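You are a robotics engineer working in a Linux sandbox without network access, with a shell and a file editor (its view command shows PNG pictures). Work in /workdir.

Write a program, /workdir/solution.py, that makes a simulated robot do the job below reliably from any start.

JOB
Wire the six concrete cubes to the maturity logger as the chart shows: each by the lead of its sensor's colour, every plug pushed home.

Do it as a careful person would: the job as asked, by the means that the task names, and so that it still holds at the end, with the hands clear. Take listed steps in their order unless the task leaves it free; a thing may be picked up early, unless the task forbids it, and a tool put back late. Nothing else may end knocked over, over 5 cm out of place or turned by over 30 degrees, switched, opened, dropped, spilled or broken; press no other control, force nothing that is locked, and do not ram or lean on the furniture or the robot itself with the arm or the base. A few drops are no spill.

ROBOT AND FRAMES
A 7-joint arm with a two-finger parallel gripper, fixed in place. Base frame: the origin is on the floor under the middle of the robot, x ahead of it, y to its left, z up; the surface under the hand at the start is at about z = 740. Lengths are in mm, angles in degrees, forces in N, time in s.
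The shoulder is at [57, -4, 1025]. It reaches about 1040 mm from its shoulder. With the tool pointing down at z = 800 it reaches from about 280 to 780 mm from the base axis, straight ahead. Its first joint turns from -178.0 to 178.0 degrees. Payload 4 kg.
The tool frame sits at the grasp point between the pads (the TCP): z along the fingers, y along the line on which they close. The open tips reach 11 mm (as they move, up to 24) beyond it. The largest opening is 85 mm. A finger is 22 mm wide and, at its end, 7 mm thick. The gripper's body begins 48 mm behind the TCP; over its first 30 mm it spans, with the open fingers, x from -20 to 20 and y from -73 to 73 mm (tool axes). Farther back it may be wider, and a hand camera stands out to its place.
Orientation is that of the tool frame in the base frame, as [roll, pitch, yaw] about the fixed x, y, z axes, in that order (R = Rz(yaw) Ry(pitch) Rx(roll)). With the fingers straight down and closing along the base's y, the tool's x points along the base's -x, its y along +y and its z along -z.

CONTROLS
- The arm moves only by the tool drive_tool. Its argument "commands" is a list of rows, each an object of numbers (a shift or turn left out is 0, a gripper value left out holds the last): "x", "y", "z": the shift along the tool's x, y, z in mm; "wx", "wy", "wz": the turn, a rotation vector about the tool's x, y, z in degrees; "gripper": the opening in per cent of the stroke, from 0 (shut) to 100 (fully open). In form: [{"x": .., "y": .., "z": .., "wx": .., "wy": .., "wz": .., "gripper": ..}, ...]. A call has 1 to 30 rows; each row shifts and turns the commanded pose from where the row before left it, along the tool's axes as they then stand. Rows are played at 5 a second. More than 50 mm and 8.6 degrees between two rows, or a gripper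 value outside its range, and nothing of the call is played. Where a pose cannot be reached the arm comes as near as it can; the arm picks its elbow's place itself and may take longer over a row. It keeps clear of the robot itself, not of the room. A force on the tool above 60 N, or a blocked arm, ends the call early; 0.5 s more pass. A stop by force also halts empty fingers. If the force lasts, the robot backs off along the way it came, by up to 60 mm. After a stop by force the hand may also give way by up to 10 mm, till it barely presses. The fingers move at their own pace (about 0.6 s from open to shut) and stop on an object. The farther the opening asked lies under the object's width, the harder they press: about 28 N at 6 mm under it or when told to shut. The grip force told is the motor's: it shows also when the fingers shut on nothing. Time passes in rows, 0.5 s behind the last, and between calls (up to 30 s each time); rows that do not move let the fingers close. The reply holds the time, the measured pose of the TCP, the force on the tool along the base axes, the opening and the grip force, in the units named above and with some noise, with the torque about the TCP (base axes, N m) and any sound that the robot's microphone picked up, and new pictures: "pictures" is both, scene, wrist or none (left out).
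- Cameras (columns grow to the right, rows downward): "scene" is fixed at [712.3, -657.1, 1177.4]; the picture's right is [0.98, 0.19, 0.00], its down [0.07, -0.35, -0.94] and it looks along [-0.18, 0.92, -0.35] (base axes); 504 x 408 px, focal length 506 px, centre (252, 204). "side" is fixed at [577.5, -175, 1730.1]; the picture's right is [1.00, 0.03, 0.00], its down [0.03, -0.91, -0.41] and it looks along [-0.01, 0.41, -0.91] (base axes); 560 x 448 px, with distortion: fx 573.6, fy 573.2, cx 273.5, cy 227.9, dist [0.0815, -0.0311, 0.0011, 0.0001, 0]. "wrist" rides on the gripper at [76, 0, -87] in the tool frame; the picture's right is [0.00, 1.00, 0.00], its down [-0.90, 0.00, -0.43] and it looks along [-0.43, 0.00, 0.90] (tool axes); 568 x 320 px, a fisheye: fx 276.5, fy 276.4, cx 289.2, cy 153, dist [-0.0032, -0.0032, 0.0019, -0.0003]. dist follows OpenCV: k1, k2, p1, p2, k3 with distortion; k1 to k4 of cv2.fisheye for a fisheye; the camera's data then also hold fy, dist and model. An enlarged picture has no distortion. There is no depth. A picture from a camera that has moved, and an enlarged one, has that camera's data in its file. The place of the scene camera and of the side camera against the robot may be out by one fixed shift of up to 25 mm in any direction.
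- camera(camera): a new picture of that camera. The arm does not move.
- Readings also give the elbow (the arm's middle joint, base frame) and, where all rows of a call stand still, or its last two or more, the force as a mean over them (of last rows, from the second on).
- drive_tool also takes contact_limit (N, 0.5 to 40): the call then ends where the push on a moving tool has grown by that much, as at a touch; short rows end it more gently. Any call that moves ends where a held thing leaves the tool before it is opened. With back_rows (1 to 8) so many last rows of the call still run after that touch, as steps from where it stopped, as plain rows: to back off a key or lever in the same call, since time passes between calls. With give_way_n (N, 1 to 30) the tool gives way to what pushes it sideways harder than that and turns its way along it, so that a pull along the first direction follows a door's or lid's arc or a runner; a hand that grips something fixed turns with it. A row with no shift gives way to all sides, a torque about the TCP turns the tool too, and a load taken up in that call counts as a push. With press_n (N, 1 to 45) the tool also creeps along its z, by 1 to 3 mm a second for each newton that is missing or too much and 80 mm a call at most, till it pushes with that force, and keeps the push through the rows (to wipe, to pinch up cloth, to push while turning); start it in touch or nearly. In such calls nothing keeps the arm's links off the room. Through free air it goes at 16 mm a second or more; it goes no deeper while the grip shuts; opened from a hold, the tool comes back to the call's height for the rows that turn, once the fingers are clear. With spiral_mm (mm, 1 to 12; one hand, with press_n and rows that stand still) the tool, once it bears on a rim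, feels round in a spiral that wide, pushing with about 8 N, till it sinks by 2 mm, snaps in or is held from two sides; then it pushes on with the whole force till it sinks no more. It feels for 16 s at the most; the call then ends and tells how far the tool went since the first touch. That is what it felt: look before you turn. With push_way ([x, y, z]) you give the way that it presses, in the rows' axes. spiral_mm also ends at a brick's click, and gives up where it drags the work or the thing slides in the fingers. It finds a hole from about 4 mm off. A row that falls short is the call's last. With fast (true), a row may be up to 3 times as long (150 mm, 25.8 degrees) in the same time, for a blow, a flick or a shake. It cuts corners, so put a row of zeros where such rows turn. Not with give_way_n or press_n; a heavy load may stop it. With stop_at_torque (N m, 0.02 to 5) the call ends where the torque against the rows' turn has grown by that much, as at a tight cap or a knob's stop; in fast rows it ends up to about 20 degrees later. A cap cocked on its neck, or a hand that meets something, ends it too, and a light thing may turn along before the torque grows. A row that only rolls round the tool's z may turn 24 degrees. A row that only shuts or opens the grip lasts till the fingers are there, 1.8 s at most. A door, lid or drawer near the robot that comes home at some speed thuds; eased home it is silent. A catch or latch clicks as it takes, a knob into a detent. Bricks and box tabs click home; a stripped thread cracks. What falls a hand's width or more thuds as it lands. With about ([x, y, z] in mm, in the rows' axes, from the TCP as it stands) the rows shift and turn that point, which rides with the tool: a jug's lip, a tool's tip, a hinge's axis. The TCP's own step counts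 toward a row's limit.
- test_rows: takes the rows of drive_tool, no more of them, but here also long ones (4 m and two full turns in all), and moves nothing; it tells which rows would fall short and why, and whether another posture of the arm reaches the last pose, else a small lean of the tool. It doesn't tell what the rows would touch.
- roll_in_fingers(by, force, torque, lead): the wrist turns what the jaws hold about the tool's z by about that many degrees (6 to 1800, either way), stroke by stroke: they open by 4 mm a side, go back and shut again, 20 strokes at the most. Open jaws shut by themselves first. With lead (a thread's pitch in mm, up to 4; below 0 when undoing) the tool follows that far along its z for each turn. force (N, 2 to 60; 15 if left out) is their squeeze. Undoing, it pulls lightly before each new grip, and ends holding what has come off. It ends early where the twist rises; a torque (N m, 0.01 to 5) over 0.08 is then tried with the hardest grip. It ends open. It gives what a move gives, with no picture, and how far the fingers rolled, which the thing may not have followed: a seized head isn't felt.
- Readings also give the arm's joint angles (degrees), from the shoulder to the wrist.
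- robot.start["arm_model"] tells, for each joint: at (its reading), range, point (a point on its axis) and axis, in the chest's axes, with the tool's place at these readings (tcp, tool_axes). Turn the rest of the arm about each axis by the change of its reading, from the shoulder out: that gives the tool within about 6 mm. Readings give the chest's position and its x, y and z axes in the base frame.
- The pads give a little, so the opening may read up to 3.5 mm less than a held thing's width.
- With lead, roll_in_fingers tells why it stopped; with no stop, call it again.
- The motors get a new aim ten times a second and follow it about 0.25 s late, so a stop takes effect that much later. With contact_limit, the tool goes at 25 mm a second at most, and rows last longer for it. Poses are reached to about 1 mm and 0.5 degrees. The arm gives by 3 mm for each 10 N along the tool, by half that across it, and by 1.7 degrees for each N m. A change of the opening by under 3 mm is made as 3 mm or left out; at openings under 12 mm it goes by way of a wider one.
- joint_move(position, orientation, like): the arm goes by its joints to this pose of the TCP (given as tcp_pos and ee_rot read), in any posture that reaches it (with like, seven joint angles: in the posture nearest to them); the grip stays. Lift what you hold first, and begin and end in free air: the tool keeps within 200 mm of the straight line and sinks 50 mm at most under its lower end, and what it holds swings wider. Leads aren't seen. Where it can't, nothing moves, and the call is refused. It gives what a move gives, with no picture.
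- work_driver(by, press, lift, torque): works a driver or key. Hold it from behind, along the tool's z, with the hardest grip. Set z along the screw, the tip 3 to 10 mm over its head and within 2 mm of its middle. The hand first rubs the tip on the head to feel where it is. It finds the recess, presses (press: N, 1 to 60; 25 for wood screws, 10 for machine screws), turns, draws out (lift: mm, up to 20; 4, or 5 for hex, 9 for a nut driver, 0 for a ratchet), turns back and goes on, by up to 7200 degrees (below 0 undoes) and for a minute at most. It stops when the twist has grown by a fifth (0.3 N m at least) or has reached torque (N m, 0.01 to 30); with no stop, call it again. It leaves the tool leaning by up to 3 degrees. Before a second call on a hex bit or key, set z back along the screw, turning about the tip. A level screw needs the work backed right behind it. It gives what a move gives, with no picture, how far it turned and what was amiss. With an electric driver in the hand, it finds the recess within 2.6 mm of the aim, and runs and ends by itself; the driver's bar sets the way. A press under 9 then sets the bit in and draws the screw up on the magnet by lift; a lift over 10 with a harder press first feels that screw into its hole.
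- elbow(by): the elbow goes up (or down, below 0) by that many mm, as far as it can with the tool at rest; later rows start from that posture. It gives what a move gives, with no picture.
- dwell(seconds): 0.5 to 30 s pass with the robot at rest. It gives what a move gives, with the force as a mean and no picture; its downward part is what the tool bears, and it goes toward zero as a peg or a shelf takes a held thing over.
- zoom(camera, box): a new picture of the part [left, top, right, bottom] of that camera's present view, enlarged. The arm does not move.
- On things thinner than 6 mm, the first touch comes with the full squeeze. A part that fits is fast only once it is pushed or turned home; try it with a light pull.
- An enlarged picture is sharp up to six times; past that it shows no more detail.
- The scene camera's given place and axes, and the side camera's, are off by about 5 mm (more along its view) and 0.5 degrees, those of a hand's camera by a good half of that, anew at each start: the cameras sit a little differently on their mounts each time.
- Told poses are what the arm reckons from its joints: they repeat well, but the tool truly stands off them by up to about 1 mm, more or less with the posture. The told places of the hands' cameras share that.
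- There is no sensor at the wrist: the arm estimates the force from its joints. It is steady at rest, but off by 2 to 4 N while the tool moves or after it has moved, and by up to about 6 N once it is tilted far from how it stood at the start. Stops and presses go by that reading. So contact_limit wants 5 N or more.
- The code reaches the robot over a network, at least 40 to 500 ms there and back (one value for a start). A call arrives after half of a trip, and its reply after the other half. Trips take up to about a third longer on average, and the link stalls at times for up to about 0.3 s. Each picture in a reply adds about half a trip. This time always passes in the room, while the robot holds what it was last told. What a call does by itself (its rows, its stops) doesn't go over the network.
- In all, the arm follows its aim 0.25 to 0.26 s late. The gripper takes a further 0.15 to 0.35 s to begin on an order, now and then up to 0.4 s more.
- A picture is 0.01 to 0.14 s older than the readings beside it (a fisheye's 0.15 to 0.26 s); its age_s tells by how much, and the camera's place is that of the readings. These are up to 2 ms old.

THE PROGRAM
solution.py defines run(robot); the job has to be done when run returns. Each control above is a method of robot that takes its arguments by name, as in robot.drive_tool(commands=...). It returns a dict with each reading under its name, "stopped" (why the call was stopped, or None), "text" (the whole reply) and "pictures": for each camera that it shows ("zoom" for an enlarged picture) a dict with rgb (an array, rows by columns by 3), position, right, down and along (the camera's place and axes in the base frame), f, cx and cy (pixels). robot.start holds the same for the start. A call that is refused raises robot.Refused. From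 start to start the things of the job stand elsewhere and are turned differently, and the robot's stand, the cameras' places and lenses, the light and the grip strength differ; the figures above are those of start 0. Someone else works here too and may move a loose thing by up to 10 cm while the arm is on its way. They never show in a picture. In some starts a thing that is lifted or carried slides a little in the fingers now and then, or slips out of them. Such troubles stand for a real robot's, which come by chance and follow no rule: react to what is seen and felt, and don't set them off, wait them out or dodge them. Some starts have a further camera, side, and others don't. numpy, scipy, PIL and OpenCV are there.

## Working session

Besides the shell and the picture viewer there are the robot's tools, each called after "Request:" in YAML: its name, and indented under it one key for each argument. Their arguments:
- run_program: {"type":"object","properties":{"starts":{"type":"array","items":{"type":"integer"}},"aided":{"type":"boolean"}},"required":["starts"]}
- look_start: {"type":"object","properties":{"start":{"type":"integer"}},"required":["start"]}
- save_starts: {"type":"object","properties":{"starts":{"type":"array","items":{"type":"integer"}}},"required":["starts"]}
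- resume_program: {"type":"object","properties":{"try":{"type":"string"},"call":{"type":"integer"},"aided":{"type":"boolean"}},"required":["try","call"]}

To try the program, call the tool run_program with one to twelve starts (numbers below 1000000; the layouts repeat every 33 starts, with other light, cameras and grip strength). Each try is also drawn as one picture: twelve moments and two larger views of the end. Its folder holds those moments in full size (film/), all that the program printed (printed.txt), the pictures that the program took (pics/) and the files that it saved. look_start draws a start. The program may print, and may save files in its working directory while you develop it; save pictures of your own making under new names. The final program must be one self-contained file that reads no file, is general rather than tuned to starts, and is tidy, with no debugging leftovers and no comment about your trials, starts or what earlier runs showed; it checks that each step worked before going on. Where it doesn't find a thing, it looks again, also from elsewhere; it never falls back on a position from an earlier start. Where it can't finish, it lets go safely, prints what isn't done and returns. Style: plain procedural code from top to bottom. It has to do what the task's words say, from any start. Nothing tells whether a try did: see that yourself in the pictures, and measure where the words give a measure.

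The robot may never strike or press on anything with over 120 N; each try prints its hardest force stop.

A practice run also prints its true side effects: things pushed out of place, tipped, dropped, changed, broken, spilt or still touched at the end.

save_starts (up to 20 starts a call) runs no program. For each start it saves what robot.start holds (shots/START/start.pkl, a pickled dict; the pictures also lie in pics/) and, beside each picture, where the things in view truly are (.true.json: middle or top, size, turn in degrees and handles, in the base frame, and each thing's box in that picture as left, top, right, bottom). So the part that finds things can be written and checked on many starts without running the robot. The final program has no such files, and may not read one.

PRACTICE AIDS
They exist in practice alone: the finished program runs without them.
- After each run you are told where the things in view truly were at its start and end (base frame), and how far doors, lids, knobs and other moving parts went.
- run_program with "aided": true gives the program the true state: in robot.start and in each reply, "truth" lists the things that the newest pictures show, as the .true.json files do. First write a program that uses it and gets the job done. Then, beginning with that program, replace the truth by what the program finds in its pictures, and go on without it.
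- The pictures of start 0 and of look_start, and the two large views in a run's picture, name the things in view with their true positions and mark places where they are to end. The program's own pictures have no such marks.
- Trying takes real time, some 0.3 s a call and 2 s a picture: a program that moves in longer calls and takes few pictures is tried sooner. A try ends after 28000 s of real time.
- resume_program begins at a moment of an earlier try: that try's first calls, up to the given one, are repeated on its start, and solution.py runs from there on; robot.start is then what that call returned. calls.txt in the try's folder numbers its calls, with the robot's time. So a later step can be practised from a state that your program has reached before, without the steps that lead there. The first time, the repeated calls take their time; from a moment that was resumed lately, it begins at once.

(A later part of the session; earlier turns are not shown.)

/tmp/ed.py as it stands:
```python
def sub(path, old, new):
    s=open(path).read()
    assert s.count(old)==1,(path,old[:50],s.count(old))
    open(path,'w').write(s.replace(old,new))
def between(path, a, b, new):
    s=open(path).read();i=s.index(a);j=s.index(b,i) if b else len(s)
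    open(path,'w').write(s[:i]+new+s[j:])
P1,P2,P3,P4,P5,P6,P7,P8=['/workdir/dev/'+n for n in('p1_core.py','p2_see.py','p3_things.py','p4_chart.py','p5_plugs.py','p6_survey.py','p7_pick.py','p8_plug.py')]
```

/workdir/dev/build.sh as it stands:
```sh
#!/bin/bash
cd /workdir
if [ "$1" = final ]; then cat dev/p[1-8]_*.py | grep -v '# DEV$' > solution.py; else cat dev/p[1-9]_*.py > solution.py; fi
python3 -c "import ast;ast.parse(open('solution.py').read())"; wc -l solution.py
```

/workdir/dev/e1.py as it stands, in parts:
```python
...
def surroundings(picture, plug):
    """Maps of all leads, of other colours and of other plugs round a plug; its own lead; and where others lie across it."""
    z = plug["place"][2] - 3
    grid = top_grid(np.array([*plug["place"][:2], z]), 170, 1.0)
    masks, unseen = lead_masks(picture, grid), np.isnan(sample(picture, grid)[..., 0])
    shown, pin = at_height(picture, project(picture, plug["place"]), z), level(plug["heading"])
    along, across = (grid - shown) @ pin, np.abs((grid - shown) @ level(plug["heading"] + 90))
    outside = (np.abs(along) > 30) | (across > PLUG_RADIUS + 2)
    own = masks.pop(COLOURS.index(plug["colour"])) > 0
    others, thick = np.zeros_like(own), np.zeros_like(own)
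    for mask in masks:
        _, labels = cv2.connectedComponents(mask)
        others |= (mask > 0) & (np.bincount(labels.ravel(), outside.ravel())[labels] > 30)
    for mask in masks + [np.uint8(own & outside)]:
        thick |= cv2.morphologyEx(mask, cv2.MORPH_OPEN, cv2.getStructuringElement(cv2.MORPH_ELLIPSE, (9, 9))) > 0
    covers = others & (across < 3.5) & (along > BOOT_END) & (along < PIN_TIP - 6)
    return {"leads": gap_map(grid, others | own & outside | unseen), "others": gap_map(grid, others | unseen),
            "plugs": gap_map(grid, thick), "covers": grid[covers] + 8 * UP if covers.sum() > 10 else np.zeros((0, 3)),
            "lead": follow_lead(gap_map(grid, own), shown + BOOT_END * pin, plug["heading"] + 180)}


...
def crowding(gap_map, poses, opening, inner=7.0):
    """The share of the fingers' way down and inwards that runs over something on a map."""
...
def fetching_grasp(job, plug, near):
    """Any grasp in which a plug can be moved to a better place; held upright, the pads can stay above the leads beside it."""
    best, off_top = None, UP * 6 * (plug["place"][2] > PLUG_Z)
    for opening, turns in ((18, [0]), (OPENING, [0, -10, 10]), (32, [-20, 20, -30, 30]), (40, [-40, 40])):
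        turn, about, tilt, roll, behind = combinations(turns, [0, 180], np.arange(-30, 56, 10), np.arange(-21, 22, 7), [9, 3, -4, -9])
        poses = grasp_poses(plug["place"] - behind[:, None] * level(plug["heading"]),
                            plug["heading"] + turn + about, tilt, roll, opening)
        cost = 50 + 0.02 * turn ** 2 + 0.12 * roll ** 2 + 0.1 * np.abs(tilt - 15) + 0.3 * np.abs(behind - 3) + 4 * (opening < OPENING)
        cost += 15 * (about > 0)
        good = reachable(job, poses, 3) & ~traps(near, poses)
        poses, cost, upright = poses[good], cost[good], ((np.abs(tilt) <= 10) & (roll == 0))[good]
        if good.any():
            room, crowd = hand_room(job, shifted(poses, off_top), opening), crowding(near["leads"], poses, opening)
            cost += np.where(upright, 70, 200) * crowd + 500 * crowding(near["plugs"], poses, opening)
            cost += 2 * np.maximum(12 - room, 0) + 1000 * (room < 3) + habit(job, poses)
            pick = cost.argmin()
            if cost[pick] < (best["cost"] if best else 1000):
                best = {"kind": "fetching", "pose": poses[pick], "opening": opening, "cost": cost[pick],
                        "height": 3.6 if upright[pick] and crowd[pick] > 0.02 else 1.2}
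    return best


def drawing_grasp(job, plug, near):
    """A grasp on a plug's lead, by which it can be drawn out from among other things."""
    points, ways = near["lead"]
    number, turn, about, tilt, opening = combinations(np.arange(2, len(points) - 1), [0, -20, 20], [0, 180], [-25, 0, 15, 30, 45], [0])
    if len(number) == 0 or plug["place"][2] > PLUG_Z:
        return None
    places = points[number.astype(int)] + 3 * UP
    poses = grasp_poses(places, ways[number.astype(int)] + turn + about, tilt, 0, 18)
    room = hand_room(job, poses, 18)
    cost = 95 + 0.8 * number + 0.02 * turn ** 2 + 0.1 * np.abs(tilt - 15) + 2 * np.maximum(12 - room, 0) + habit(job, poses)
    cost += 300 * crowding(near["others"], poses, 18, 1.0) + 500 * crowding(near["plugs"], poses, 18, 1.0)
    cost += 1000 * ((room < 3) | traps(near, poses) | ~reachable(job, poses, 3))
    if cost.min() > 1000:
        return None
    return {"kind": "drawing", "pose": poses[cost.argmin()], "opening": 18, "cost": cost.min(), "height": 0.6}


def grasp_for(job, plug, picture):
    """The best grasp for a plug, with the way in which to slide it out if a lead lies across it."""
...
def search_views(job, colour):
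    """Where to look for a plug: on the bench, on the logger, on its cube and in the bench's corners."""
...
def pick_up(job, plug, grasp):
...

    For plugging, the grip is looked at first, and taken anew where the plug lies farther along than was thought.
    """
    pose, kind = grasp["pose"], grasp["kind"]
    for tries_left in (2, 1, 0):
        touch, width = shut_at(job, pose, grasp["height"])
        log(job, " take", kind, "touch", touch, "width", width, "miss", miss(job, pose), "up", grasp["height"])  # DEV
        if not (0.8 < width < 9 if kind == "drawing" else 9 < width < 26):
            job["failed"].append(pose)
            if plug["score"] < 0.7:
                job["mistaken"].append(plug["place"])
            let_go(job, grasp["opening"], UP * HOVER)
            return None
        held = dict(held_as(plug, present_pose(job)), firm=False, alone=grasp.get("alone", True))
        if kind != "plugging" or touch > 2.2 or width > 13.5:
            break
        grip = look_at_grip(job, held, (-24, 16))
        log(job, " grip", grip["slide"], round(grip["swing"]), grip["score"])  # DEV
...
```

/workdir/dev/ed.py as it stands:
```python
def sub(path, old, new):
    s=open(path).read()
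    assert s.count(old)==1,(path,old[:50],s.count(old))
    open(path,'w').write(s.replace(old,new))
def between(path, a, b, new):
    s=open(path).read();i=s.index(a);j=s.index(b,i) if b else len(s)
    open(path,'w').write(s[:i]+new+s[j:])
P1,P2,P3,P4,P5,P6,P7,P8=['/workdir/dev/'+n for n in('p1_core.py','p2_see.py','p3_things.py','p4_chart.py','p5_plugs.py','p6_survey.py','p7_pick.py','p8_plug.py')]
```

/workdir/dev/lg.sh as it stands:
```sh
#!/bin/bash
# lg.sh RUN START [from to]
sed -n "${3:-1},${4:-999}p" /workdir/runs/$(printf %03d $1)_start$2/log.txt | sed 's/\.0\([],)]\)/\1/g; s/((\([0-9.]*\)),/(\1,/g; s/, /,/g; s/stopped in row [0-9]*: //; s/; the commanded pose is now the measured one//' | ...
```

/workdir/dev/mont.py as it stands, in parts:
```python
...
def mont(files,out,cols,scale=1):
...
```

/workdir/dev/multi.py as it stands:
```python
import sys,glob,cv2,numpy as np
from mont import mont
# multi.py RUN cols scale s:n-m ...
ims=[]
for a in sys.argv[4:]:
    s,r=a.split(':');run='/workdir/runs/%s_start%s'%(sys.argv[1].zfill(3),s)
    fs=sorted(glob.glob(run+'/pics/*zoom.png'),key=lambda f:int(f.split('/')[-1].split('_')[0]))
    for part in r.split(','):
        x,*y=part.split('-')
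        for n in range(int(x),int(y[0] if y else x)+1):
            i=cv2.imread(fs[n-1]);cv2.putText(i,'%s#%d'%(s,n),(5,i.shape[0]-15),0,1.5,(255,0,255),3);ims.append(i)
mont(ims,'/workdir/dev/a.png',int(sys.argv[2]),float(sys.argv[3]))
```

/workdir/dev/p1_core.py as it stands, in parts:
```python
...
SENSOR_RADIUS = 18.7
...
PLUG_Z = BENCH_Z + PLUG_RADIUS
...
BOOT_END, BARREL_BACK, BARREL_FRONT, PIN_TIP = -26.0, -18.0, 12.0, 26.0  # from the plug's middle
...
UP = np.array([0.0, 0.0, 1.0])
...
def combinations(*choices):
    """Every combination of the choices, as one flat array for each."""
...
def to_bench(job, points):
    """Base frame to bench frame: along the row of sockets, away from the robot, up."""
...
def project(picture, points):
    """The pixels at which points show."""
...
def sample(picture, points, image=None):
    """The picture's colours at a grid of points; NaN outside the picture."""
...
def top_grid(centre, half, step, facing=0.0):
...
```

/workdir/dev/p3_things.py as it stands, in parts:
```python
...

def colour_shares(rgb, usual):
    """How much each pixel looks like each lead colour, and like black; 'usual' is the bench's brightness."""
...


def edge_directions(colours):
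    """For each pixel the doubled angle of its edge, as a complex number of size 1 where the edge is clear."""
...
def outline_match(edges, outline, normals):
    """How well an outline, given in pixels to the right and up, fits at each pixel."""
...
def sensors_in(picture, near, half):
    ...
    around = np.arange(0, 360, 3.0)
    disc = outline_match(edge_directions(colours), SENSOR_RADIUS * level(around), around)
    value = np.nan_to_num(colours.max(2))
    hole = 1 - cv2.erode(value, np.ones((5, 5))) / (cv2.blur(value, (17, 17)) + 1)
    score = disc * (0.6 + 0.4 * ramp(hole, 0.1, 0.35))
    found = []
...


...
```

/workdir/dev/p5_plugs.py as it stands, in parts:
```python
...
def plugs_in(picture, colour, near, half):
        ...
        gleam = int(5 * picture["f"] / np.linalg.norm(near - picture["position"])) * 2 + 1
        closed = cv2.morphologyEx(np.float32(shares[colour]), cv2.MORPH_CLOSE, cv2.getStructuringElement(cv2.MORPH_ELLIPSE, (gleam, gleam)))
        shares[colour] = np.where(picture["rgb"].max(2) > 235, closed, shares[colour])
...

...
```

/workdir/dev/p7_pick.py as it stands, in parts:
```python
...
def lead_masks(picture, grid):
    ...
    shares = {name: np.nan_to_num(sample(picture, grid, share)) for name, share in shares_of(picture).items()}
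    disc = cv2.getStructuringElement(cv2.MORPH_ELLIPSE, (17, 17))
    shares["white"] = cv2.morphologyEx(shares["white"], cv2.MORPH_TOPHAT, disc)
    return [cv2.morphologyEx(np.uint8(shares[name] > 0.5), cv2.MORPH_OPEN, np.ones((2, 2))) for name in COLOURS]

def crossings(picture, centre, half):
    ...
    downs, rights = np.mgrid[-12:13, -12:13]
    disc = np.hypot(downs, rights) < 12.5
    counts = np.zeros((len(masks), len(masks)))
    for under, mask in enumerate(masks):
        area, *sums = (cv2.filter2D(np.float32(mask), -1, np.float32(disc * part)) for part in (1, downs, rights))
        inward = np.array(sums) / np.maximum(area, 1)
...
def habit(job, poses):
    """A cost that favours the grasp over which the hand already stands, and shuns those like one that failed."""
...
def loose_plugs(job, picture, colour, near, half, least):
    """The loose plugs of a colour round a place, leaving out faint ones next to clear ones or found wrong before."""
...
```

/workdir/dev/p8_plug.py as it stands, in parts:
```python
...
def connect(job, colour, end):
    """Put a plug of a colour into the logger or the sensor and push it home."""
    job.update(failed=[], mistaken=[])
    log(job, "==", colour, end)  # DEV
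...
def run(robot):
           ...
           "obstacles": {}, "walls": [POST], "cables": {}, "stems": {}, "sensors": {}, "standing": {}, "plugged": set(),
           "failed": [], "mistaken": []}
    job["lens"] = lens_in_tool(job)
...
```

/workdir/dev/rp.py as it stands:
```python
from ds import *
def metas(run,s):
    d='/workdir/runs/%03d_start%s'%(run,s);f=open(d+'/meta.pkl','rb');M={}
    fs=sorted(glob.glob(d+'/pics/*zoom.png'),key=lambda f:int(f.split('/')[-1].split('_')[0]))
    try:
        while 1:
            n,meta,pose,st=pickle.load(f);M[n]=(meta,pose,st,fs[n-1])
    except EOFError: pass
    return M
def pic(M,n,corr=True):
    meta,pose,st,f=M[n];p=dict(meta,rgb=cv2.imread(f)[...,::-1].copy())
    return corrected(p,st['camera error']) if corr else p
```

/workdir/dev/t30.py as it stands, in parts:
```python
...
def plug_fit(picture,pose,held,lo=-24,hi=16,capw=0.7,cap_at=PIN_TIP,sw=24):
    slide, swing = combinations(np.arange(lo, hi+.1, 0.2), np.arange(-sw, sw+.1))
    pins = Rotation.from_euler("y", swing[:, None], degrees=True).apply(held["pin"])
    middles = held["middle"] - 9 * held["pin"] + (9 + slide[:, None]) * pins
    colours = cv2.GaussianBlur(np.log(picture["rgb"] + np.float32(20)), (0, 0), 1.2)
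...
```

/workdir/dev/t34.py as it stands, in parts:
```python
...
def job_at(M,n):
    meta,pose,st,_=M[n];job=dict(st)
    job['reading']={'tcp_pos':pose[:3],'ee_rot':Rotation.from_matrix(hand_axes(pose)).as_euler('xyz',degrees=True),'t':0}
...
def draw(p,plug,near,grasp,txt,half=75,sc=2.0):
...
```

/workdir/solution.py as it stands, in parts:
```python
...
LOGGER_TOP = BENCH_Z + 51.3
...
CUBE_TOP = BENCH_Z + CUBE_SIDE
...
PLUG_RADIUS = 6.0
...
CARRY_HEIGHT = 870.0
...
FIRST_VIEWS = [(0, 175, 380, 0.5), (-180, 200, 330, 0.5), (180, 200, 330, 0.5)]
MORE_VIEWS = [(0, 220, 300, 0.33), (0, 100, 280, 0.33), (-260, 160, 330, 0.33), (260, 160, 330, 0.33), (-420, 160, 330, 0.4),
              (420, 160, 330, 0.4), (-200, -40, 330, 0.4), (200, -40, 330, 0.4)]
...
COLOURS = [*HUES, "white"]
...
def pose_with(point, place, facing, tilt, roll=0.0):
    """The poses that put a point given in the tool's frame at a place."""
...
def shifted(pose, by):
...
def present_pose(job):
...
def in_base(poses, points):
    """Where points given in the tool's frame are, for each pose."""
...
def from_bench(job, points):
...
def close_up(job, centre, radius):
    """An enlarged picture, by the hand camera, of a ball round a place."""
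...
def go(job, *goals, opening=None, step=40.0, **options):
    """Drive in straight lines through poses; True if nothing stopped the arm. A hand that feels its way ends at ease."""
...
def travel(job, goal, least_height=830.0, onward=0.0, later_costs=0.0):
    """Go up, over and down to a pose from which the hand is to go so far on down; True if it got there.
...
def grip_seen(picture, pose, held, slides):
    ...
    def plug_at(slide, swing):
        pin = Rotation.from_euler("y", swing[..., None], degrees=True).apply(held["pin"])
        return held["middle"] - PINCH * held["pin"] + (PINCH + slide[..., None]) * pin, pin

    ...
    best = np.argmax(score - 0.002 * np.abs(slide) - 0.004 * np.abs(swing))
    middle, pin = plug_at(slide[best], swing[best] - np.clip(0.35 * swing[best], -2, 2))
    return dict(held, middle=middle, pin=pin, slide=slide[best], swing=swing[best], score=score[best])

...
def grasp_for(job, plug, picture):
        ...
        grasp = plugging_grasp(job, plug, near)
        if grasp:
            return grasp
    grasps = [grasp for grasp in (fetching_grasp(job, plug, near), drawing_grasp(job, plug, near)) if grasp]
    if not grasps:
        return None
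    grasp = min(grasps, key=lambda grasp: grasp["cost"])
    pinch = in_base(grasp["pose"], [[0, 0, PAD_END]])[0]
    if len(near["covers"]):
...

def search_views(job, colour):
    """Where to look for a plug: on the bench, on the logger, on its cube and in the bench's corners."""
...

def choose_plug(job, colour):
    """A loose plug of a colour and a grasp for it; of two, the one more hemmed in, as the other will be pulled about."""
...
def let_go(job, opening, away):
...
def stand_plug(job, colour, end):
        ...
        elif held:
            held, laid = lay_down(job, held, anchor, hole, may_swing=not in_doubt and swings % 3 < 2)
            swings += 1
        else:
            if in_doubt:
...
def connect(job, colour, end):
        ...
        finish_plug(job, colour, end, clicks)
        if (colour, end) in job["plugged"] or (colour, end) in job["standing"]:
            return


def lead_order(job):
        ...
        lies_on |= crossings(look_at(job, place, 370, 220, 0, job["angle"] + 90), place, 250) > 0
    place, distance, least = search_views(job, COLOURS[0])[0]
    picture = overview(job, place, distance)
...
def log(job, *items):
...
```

View /workdir/dev/a.png

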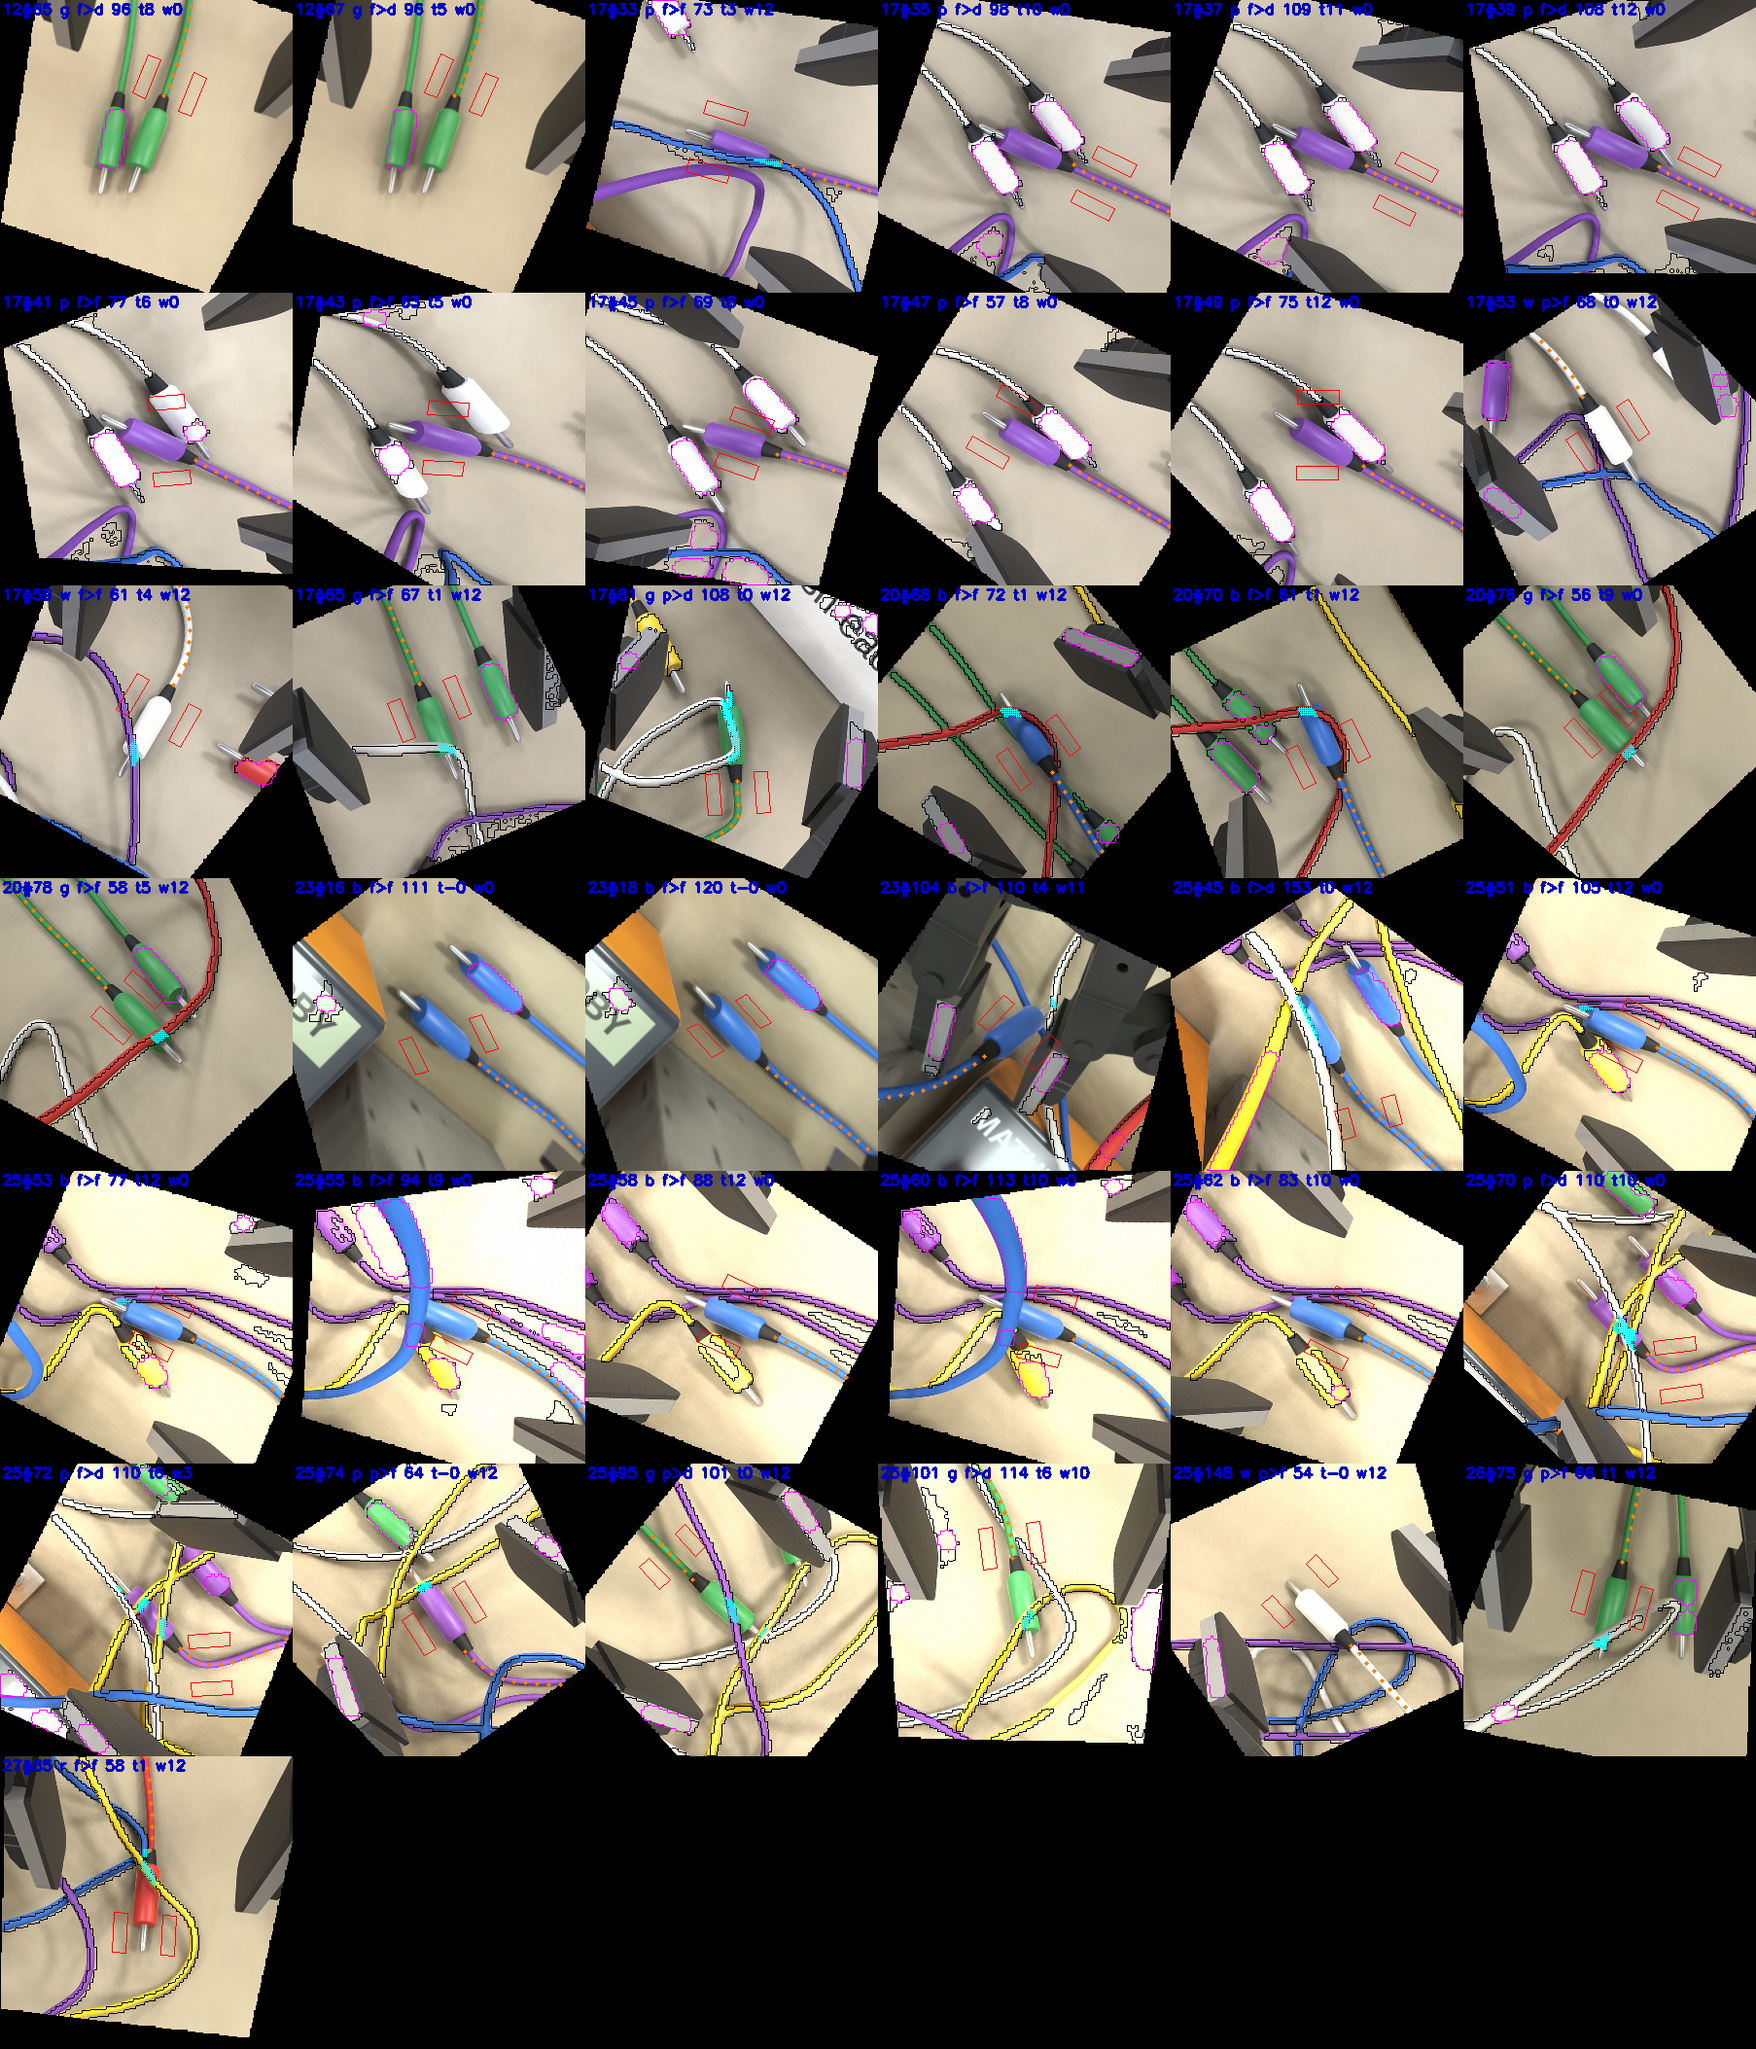

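```bash
cd /workdir; cat > dev/e2.py <<'E'
from ed import *
sub(P7,'(along < PIN_TIP - 6)','(along < BARREL_FRONT + 2)')
sub(P7,'''    for mask in masks + [np.uint8(own & outside)]:
        thick |= cv2.morphologyEx(mask, cv2.MORPH_OPEN, cv2.getStructuringElement(cv2.MORPH_ELLIPSE, (9, 9))) > 0
''','''    for mask in masks + [np.uint8(own & outside)]:
        thick |= cv2.dilate(cv2.erode(mask, disc(8)), disc(13)) > 0
''')
sub(P7,'''    disc = cv2.getStructuringElement(cv2.MORPH_ELLIPSE, (17, 17))
    shares["white"] = cv2.morphologyEx(shares["white"], cv2.MORPH_TOPHAT, disc)
''','''    shares["white"] = cv2.morphologyEx(shares["white"], cv2.MORPH_TOPHAT, disc(17))
''')
sub(P7,'''    disc = np.hypot(downs, rights) < 12.5
''','')
sub(P7,'np.float32(disc * part)','np.float32((np.hypot(downs, rights) < 12.5) * part)')
sub(P5,'cv2.getStructuringElement(cv2.MORPH_ELLIPSE, (gleam, gleam))','disc(gleam)')
sub(P3,'''def colour_shares(''','''def disc(size):
    return cv2.getStructuringElement(cv2.MORPH_ELLIPSE, (size, size))


def colour_shares(''')
sub(P3,'''    disc = outline_match(edge_directions(colours), SENSOR_RADIUS''','''    rim = outline_match(edge_directions(colours), SENSOR_RADIUS''')
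sub(P3,'score = disc * (0.6','score = rim * (0.6')
sub(P7,'np.arange(-21, 22, 7), [9, 3, -4, -9])','np.arange(-14, 15, 7), [9, 3, -4, -9])')
sub(P7,'''        cost += 15 * (about > 0)
''','''        cost += 15 * (about > 0) + 45 * (np.abs(roll) > 10) + 25 * misses
''')
sub(P7,'''    best, off_top = None, UP * 6 * (plug["place"][2] > PLUG_Z)
''','''    best, off_top = None, UP * 6 * (plug["place"][2] > PLUG_Z)
    misses = sum(np.linalg.norm(place - plug["place"]) < 15 for place in job["missed"])
''')
sub(P7,'''            cost += 2 * np.maximum(12 - room, 0) + 1000 * (room < 3) + habit(job, poses)
''','''            cost += 600 * crowding(near["others"], poses, opening, 1.0) * (len(near["covers"]) > 0)
            cost += 2 * np.maximum(12 - room, 0) + 1000 * (room < 3) + habit(job, poses)
''')
sub(P7,'cost += 300 * crowding(near["others"], poses, 18, 1.0)','cost += 500 * crowding(near["others"], poses, 18, 1.0)')
sub(P7,'''            job["failed"].append(pose)
            if plug["score"] < 0.7:
''','''            job["failed"].append(pose)
            if kind == "fetching":
                job["missed"].append(plug["place"])
            if plug["score"] < 0.7:
''')
sub(P7,'''    number, turn, about, tilt, opening = combinations(np.arange(2, len(points) - 1), [0, -20, 20], [0, 180], [-25, 0, 15, 30, 45], [0])
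''','''    number, turn, about, tilt = combinations(np.arange(2, len(points) - 1), [0, -20, 20], [0, 180], [-25, 0, 15, 30, 45])
''')
sub(P8,'job.update(failed=[], mistaken=[])','job.update(failed=[], missed=[], mistaken=[])')
sub(P8,'"failed": [], "mistaken": []}','"failed": [], "missed": [], "mistaken": []}')
E
python3 dev/e2.py; sed -i "s/job=dict(st)/job=dict(st,missed=[])/" dev/t34.py
cat > dev/t35.py <<'E'
from t34 import *
ims=[]
for s,col in(('14','purple'),('21','purple'),('22','purple'),('23','blue'),('24','purple'),('25','purple'),('26','white')):
    M=metas(20,s);N=max(M)
    for top in (0,1):
        job=job_at(M,N);job['failed']=[];job['mistaken']=[]
        place=search_views(job,col)[3+top][0]
        ns=[n for n in range(N-3,N+1)];n=min(ns,key=lambda n:np.linalg.norm(project(pic(M,n),place)-284))
        p=pic(M,n);pl=loose_plugs(job,p,col,place,168,0.3)
        g=pl and grasp_for(job,pl[0],p)
        print(s,col,top,n,[(round(q['score'],2),to_bench(job,q['place']).round().tolist()) for q in pl],g and (g['kind'],round(g['cost'])))
        if pl or top==(s in('22','23')): ims.append(draw(p,pl[0],surroundings(p,pl[0]),g,s+col,120,1.6) if pl else u8(sample(p,top_grid(place,120,1/1.6))))
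mont(ims,'dev/a.png',4)
E
python3 dev/t35.py
```

```text
14 purple 0 121 [(np.float64(0.69), [-36.0, 6.0, 797.0]), (np.float64(0.35), [-4.0, 19.0, 797.0])] None
14 purple 1 122 [] []
21 purple 0 135 [(np.float64(0.68), [-23.0, -30.0, 797.0]), (np.float64(0.45), [-40.0, 41.0, 797.0]), (np.float64(0.42), [-33.0, 34.0, 797.0]), (np.float64(0.41), [3.0, 1.0, 797.0])] ('fetching', 122)
21 purple 1 133 [] []
22 purple 0 111 [(np.float64(0.41), [8.0, 19.0, 797.0])] None
22 purple 1 112 [] []
23 blue 0 131 [(np.float64(0.42), [65.0, 15.0, 797.0]), (np.float64(0.39), [3.0, 27.0, 797.0])] None
23 blue 1 132 [(np.float64(0.65), [187.0, 9.0, 846.0]), (np.float64(0.44), [188.0, -5.0, 846.0])] ('fetching', 93)
24 purple 0 111 [(np.float64(0.62), [-15.0, -24.0, 797.0]), (np.float64(0.36), [-42.0, 26.0, 797.0])] ('fetching', 95)
24 purple 1 109 [] []
25 purple 0 178 [(np.float64(0.89), [16.0, -44.0, 797.0])] ('fetching', 86)
25 purple 1 179 [] []
26 white 0 152 [(np.float64(0.82), [51.0, -36.0, 797.0])] ('fetching', 79)
26 white 1 151 [(np.float64(0.42), [-224.0, -59.0, 846.0]), (np.float64(0.42), [-190.0, -62.0, 846.0]), (np.float64(0.41), [-218.0, 14.0, 846.0])] ('fetching', 72)
```

View /workdir/dev/a.png

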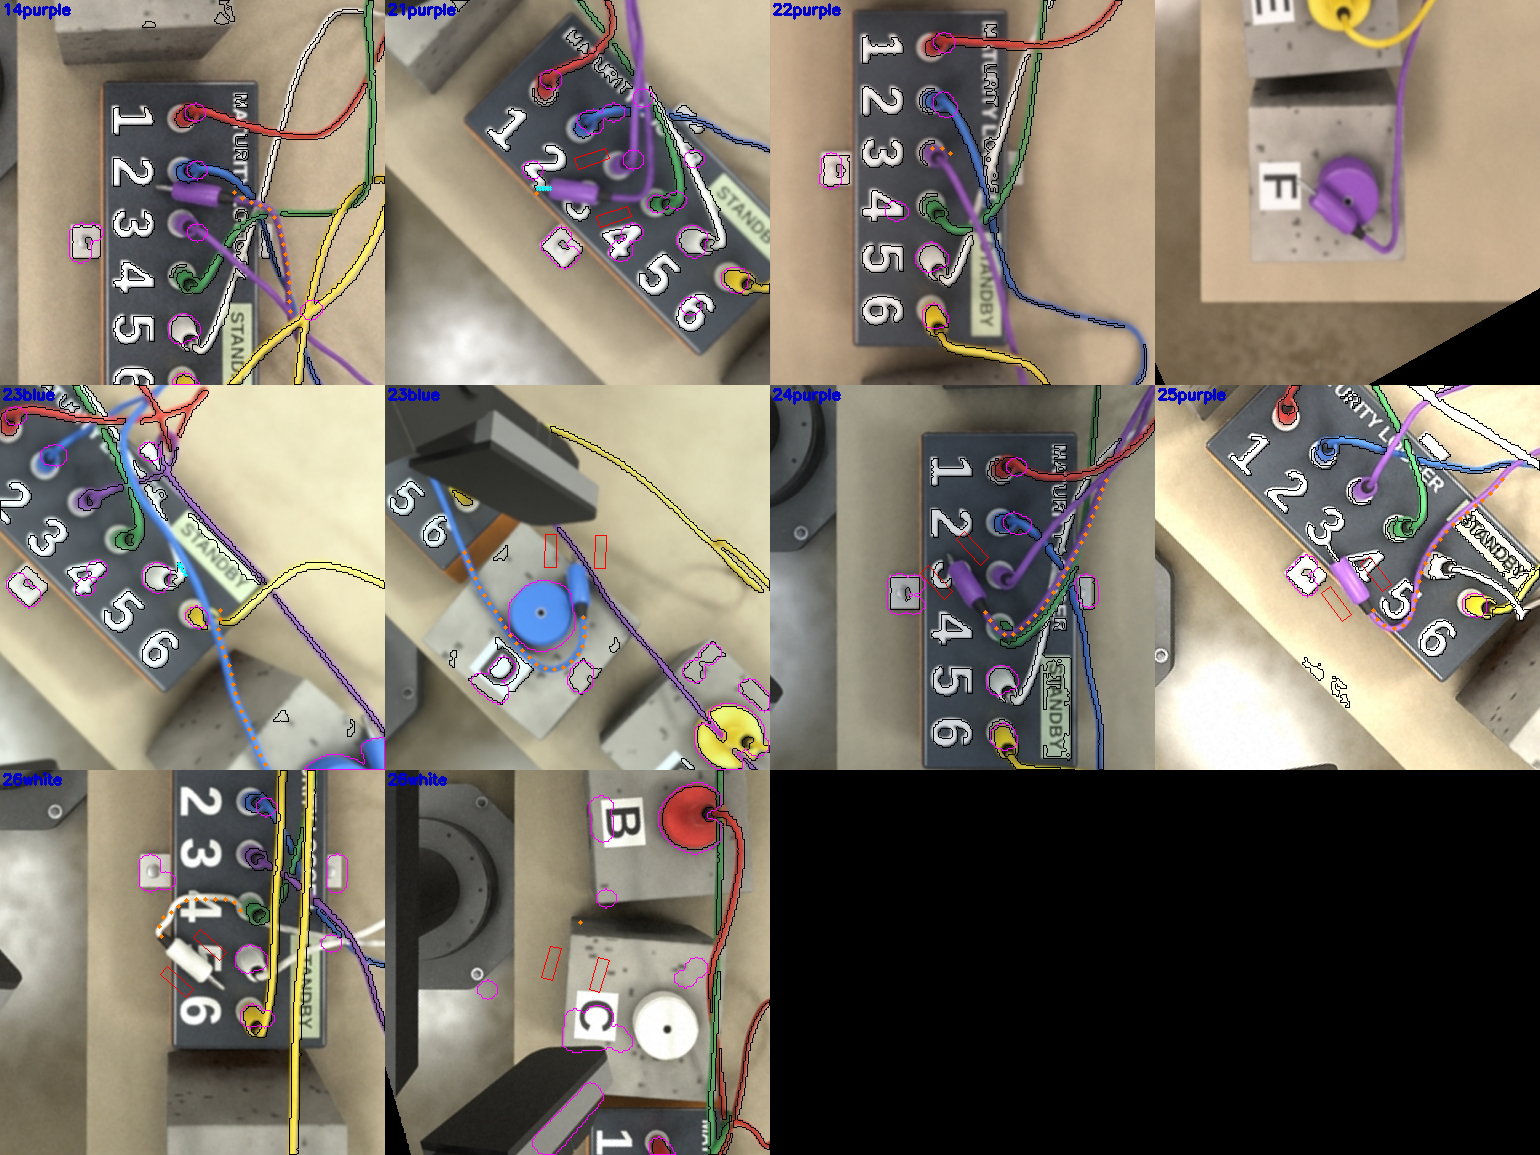

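```bash
cd /workdir; cat > dev/e3.py <<'E'
from ed import *
between(P7,'def search_views(','def choose_plug(','''def bench_views(job, views):
    return [(from_bench(job, [along, away, PLUG_Z]), distance, least) for along, away, distance, least in views]


def search_views(job, colour):
    """Where to look for a plug: on the bench, on the logger and its cube (first, if it fell there), and in the corners."""
    tops = [from_bench(job, [0, 0, LOGGER_TOP]), np.array([*job["sensors"][colour][:2], CUBE_TOP])]
    first, on_top = bench_views(job, FIRST_VIEWS), [(top + PLUG_RADIUS * UP, 260, 0.55) for top in tops]
    return (on_top + first if job["fallen"] else first + on_top) + bench_views(job, MORE_VIEWS)


''')
sub(P7,'''            if grasp:
                return plug, grasp
    return None, None


def held_as''','''            if grasp:
                job["fallen"] = plug["place"][2] > PLUG_Z
                return plug, grasp
    return None, None


def held_as''')
sub(P8,'search_views(job, COLOURS[0])[0]','bench_views(job, FIRST_VIEWS)[0]')
sub(P8,'job.update(failed=[], missed=[], mistaken=[])','job.update(failed=[], missed=[], mistaken=[], fallen=False)')
sub(P8,'''        if (colour, end) in job["plugged"] or (colour, end) in job["standing"]:
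            return
''','''        if (colour, end) in job["plugged"] or (colour, end) in job["standing"]:
            return
        job["fallen"] = True
''')
sub(P8,'''            held, laid = lay_down(job, held, anchor, hole, may_swing=not in_doubt and swings % 3 < 2)
            swings += 1
''','''            held, laid = lay_down(job, held, anchor, hole, may_swing=not in_doubt and swings % 3 < 2)
            job["fallen"], swings = False, swings + 1
''')
E
python3 dev/e3.py; dev/build.sh; cat >> solution.py <<'E'

_dg, _sp, _lo = drawing_grasp, stand_plug, lead_order
_seen = set()
def drawing_grasp(job, plug, near):
    g = _dg(job, plug, near)
    if g and job.get("force"): g["cost"] -= 80
    return g
_pg = plugging_grasp
def plugging_grasp(job, plug, near):
    return None if job.get("force") else _pg(job, plug, near)
_ld = lay_down
def lay_down(job, *a, **k):
    job["force"] = False
    close_up(job, in_base(present_pose(job), [[0, 0, 20]])[0], 90)
    return _ld(job, *a, **k)
_si = set_in
def set_in(job, held, end, blind):
    if end == "logger" and len(job["plugged"]) == 2 and not _seen:
        _seen.add(1)
        place = from_bench(job, [-30, -25, LOGGER_TOP + 8])
        pose = pose_with(held["middle"], place, job["angle"] - 60, 50)
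        log(job, "TEST top", travel(job, shifted(pose, UP * 30), CARRY_HEIGHT, 30))
        go(job, pose, step=4, contact_limit=6); let_go(job, 28, UP * 55)
        job["fallen"] = True
        return None, True
    return _si(job, held, end, blind)
def stand_plug(job, colour, end):
    job["force"] = True
    return _sp(job, colour, end)
def lead_order(job):
    _seen.clear()
    return _lo(job)[:2]
E
```

```text
1704 solution.py
```

Request:
run_program:
  starts: [23,21]

```text
start 23: the program crashed; ended at 277 s after 123 calls; force stops 0; side effects: ml blue lead b is still touched; picture: runs/021_start23/film.png
truly, at the start (base frame, mm): green probe lead middle [540.0, 454.0, 744.0]; green probe plug middle [604.0, 294.0, 746.0], turned -154.0 degrees; green probe plug middle [637.0, 310.0, 746.0], turned 26.0 degrees; red probe lead middle [808.0, 26.0, 744.0]; red probe plug middle [741.0, 179.0, 746.0], turned -165.0 degrees; red probe plug middle [769.0, 206.0, 746.0], turned -157.0 degrees; white probe lead middle [430.0, 341.0, 742.0]; white probe plug middle [545.0, 207.0, 746.0], turned -134.0 degrees; white probe plug middle [569.0, 232.0, 746.0], turned 46.0 degrees; blue probe lead middle [745.0, -44.0, 743.0]; blue probe plug middle [599.0, 59.0, 746.0], turned 48.0 degrees; blue probe plug middle [625.0, 82.0, 746.0], turned 48.0 degrees; yellow probe lead middle [360.0, 496.0, 742.0]; yellow probe plug middle [521.0, 425.0, 746.0], turned 72.0 degrees; yellow probe plug middle [532.0, 458.0, 746.0], turned 72.0 degrees; purple probe lead middle [797.0, 31.0, 744.0]
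truly, at the end (base frame, mm): green probe lead middle [540.0, 454.0, 744.0]; green probe plug middle [604.0, 294.0, 746.0], turned -154.0 degrees; green probe plug middle [637.0, 310.0, 746.0], turned 26.0 degrees; red probe lead middle [786.0, 39.0, 744.0]; red probe plug middle [710.0, 205.0, 746.0], turned -8.0 degrees; red probe plug middle [765.0, 203.0, 746.0], turned 22.0 degrees; white probe lead middle [430.0, 341.0, 742.0]; white probe plug middle [545.0, 207.0, 746.0], turned -134.0 degrees; white probe plug middle [569.0, 232.0, 746.0], turned 46.0 degrees; blue probe lead middle [612.0, 126.0, 786.0]; blue probe plug middle [594.0, 52.0, 746.0], turned 46.0 degrees; blue probe plug middle [417.0, 177.0, 848.0], turned 47.0 degrees; yellow probe lead middle [360.0, 496.0, 742.0]; yellow probe plug middle [521.0, 425.0, 746.0], turned 72.0 degrees; yellow probe plug middle [532.0, 458.0, 746.0], turned 72.0 degrees; purple probe lead middle [804.0, 46.0, 745.0]
Traceback (most recent call last):
  File "solution.py", line 1670, in run
    connect(job, colour, end)
    ~~~~~~~^^^^^^^^^^^^^^^^^^
  File "solution.py", line 1613, in connect
    pose, clicks = stand_plug(job, colour, end)
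                   ~~~~~~~~~~^^^^^^^^^^^^^^^^^^
  File "solution.py", line 1733, in stand_plug
    return _sp(job, colour, end)
  File "solution.py", line 1580, in stand_plug
    pose, shows = set_in(job, held, end, blind)
                  ~~~~~~^^^^^^^^^^^^^^^^^^^^^^^
  File "solution.py", line 1730, in set_in
    return _si(job, held, end, blind)
  File "solution.py", line 1478, in set_in
    grip = feel_for_hole(job, held, grip, seen if shows else hole, pose[3])
  File "solution.py", line 1438, in feel_for_hole
    pose = upright_at(grip, hole + next_aim(tried) @ ways, facing)
  File "solution.py", line 1399, in upright_at
    return pose_with(held["middle"] + PIN_TIP * held["pin"], hole, facing, -np.degrees(np.arctan2(held["pin"][0], held["pin"][2])))
                                                                                                                  ~~~~~~~~~~~^^^
IndexError: index 2 is out of bounds for axis 0 with size 1

start 21: the program crashed; ended at 330 s after 137 calls; force stops 0; side effects: ml blue lead b is still touched; picture: runs/021_start21/film.png
truly, at the start (base frame, mm): green probe lead middle [572.0, 365.0, 742.0]; green probe plug middle [657.0, 210.0, 746.0], turned -144.0 degrees; green probe plug middle [686.0, 231.0, 746.0], turned 36.0 degrees; red probe lead middle [924.0, 100.0, 742.0]; red probe plug middle [787.0, 212.0, 746.0], turned 45.0 degrees; red probe plug middle [812.0, 237.0, 746.0], turned 45.0 degrees; white probe lead middle [459.0, 460.0, 742.0]; white probe plug middle [498.0, 288.0, 746.0], turned -162.0 degrees; white probe plug middle [532.0, 299.0, 746.0], turned -161.0 degrees; blue probe lead middle [823.0, -15.0, 742.0]; blue probe plug middle [686.0, 99.0, 746.0], turned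 -154.0 degrees; blue probe plug middle [717.0, 114.0, 746.0], turned -154.0 degrees; yellow probe lead middle [589.0, 437.0, 742.0]; yellow probe plug middle [689.0, 291.0, 746.0], turned 40.0 degrees; yellow probe plug middle [716.0, 314.0, 746.0], turned 40.0 degrees; purple probe lead middle [942.0, 17.0, 742.0]
truly, at the end (base frame, mm): green probe lead middle [571.0, 367.0, 742.0]; green probe plug middle [657.0, 215.0, 746.0], turned 36.0 degrees; green probe plug middle [686.0, 231.0, 746.0], turned -144.0 degrees; red probe lead middle [924.0, 100.0, 742.0]; red probe plug middle [787.0, 212.0, 746.0], turned 45.0 degrees; red probe plug middle [812.0, 237.0, 746.0], turned -135.0 degrees; white probe lead middle [459.0, 460.0, 742.0]; white probe plug middle [498.0, 288.0, 746.0], turned -162.0 degrees; white probe plug middle [532.0, 299.0, 746.0], turned -161.0 degrees; blue probe lead middle [673.0, 167.0, 785.0]; blue probe plug middle [700.0, 162.0, 746.0], turned -66.0 degrees; blue probe plug middle [523.0, 143.0, 848.0], turned 22.0 degrees; yellow probe lead middle [589.0, 437.0, 742.0]; yellow probe plug middle [689.0, 291.0, 746.0], turned 40.0 degrees; yellow probe plug middle [716.0, 314.0, 746.0], turned 40.0 degrees; purple probe lead middle [942.0, 17.0, 742.0]
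Traceback (most recent call last):
  File "solution.py", line 1670, in run
    connect(job, colour, end)
    ~~~~~~~^^^^^^^^^^^^^^^^^^
  File "solution.py", line 1613, in connect
    pose, clicks = stand_plug(job, colour, end)
                   ~~~~~~~~~~^^^^^^^^^^^^^^^^^^
  File "solution.py", line 1733, in stand_plug
    return _sp(job, colour, end)
  File "solution.py", line 1580, in stand_plug
    pose, shows = set_in(job, held, end, blind)
                  ~~~~~~^^^^^^^^^^^^^^^^^^^^^^^
  File "solution.py", line 1730, in set_in
    return _si(job, held, end, blind)
  File "solution.py", line 1478, in set_in
    grip = feel_for_hole(job, held, grip, seen if shows else hole, pose[3])
  File "solution.py", line 1438, in feel_for_hole
    pose = upright_at(grip, hole + next_aim(tried) @ ways, facing)
  File "solution.py", line 1399, in upright_at
    return pose_with(held["middle"] + PIN_TIP * held["pin"], hole, facing, -np.degrees(np.arctan2(held["pin"][0], held["pin"][2])))
                                                                                                                  ~~~~~~~~~~~^^^
IndexError: index 2 is out of bounds for axis 0 with size 1
```

```bash
cd /workdir; cp solution.py old/test21.py; cat > dev/e4.py <<'E'
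from ed import *
sub(P5,'''    middle, pin = plug_at(slide[best], swing[best] - np.clip(0.35 * swing[best], -2, 2))
    return dict(held, middle=middle, pin=pin, slide''','''    middles, pins = plug_at(slide, swing - np.clip(0.35 * swing, -2, 2))
    return dict(held, middle=middles[best], pin=pins[best], slide''')
sub(P5,'swing[..., None]','swing[:, None]')
sub(P5,'slide[..., None]','slide[:, None]')
E
python3 dev/e4.py; dev/lg.sh 21 23 18 | grep -v ' way '; dev/lg.sh 21 21 18 | grep -v ' way '; cd dev; python3 multi.py 21 5 0.6 23:14-21 21:14-25
```

```text
122 #13 == blue logger
137 #14 blue [(0.95,[165,80,746],-176),(0.93,[163,45,746],-176)] ('fetching',120,[150,40,-7],False)
154 #15  near [(0.94,[-1.1,0.7],-4)]
154 #15  grasp ('fetching',189,False,np.False_)
165 #15  take fetching touch -0.37 width 0.00 miss 5.05 up 1.20
181 #16 blue [(0.94,[165,80,746],-176),(0.9,[167,41,746],-180)] None
181 #16 blue [(0.94,[165,80,746],-176),(0.9,[167,41,746],-180)] ('drawing',40,[160,45,0],False)
199 #17  near [(1,[-1.7,1],0)]
199 #17  grasp ('drawing',28,False,False)
210 #17  take drawing touch 0.19 width 2.10 miss 1.51 up 0.60
213 #18  spot [100,170] turn -15.00 cost 11.24
223 #18  laid True 1.15 2.10 swing False
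247 #19  near [(0.99,[0.9,1.7],-2)]
247 #19  grasp ('plugging',0,False,None)
256 #19  take plugging touch 0.53 width 11.70 miss 1.89 up 1.20
257 #20  grip -0.60 -2 0.80
276 #21  hole facing -65.00 0.88 [0.1,0.3] fit 0.60 1 0.98
143 #13 == blue logger
160 #14 blue [(0.96,[96,85,746],160),(0.95,[107,117,746],162)] ('fetching',81,[-10,-30,7],False)
174 #15  near [(0.81,[0.6,-1.6],1),(0.79,[31.3,14],2)]
174 #15  grasp ('fetching',71,False,True)
186 #15  take fetching touch 0.19 width 12.80 miss 1.81 up 1.20
190 #16  spot [60,150] turn -165.00 cost 69.60
210 #16  laid True 1.39 12.80 swing True
221 #16  take plugging touch 0.03 width 11.60 miss 2.26 up 1.20
223 #17  grip 7.00 -1 0.71
234 #17  take plugging touch 0.13 width 6.70 miss 3.85 up 1.20
249 #18 blue [(0.99,[76,161,746],48),(0.98,[94,124,746],-153)] ('fetching',62,[0,10,0],False)
268 #19  near [(1,[13.9,37.6],-157),(0.98,[-0.6,-0.8],2)]
268 #19  grasp ('fetching',50,False,True)
279 #19  take fetching touch 0.34 width 11.60 miss 2.18 up 1.20
282 #20  spot [20,230] turn -90.00 cost 28.41
296 #20  laid True 1.56 11.60 swing True
306 #20  take plugging touch 0.83 width 11.90 miss 2.26 up 1.20
308 #21  grip 0.60 -7 0.72
329 #22  hole facing -95.00 0.85 [1.5,0.6] fit 1.60 -3 1.03Traceback (most recent call last):
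  File "/workdir/dev/multi.py", line 11, in <module>
    i=cv2.imread(fs[n-1]);cv2.putText(i,'%s#%d'%(s,n),(5,i.shape[0]-15),0,1.5,(255,0,255),3);ims.append(i)
                 ~~^^^^^
IndexError: list index out of range
```

```bash
cd /workdir/dev; python3 multi.py 21 5 0.6 23:14-21 21:15-21
```

```text
(no output)
```

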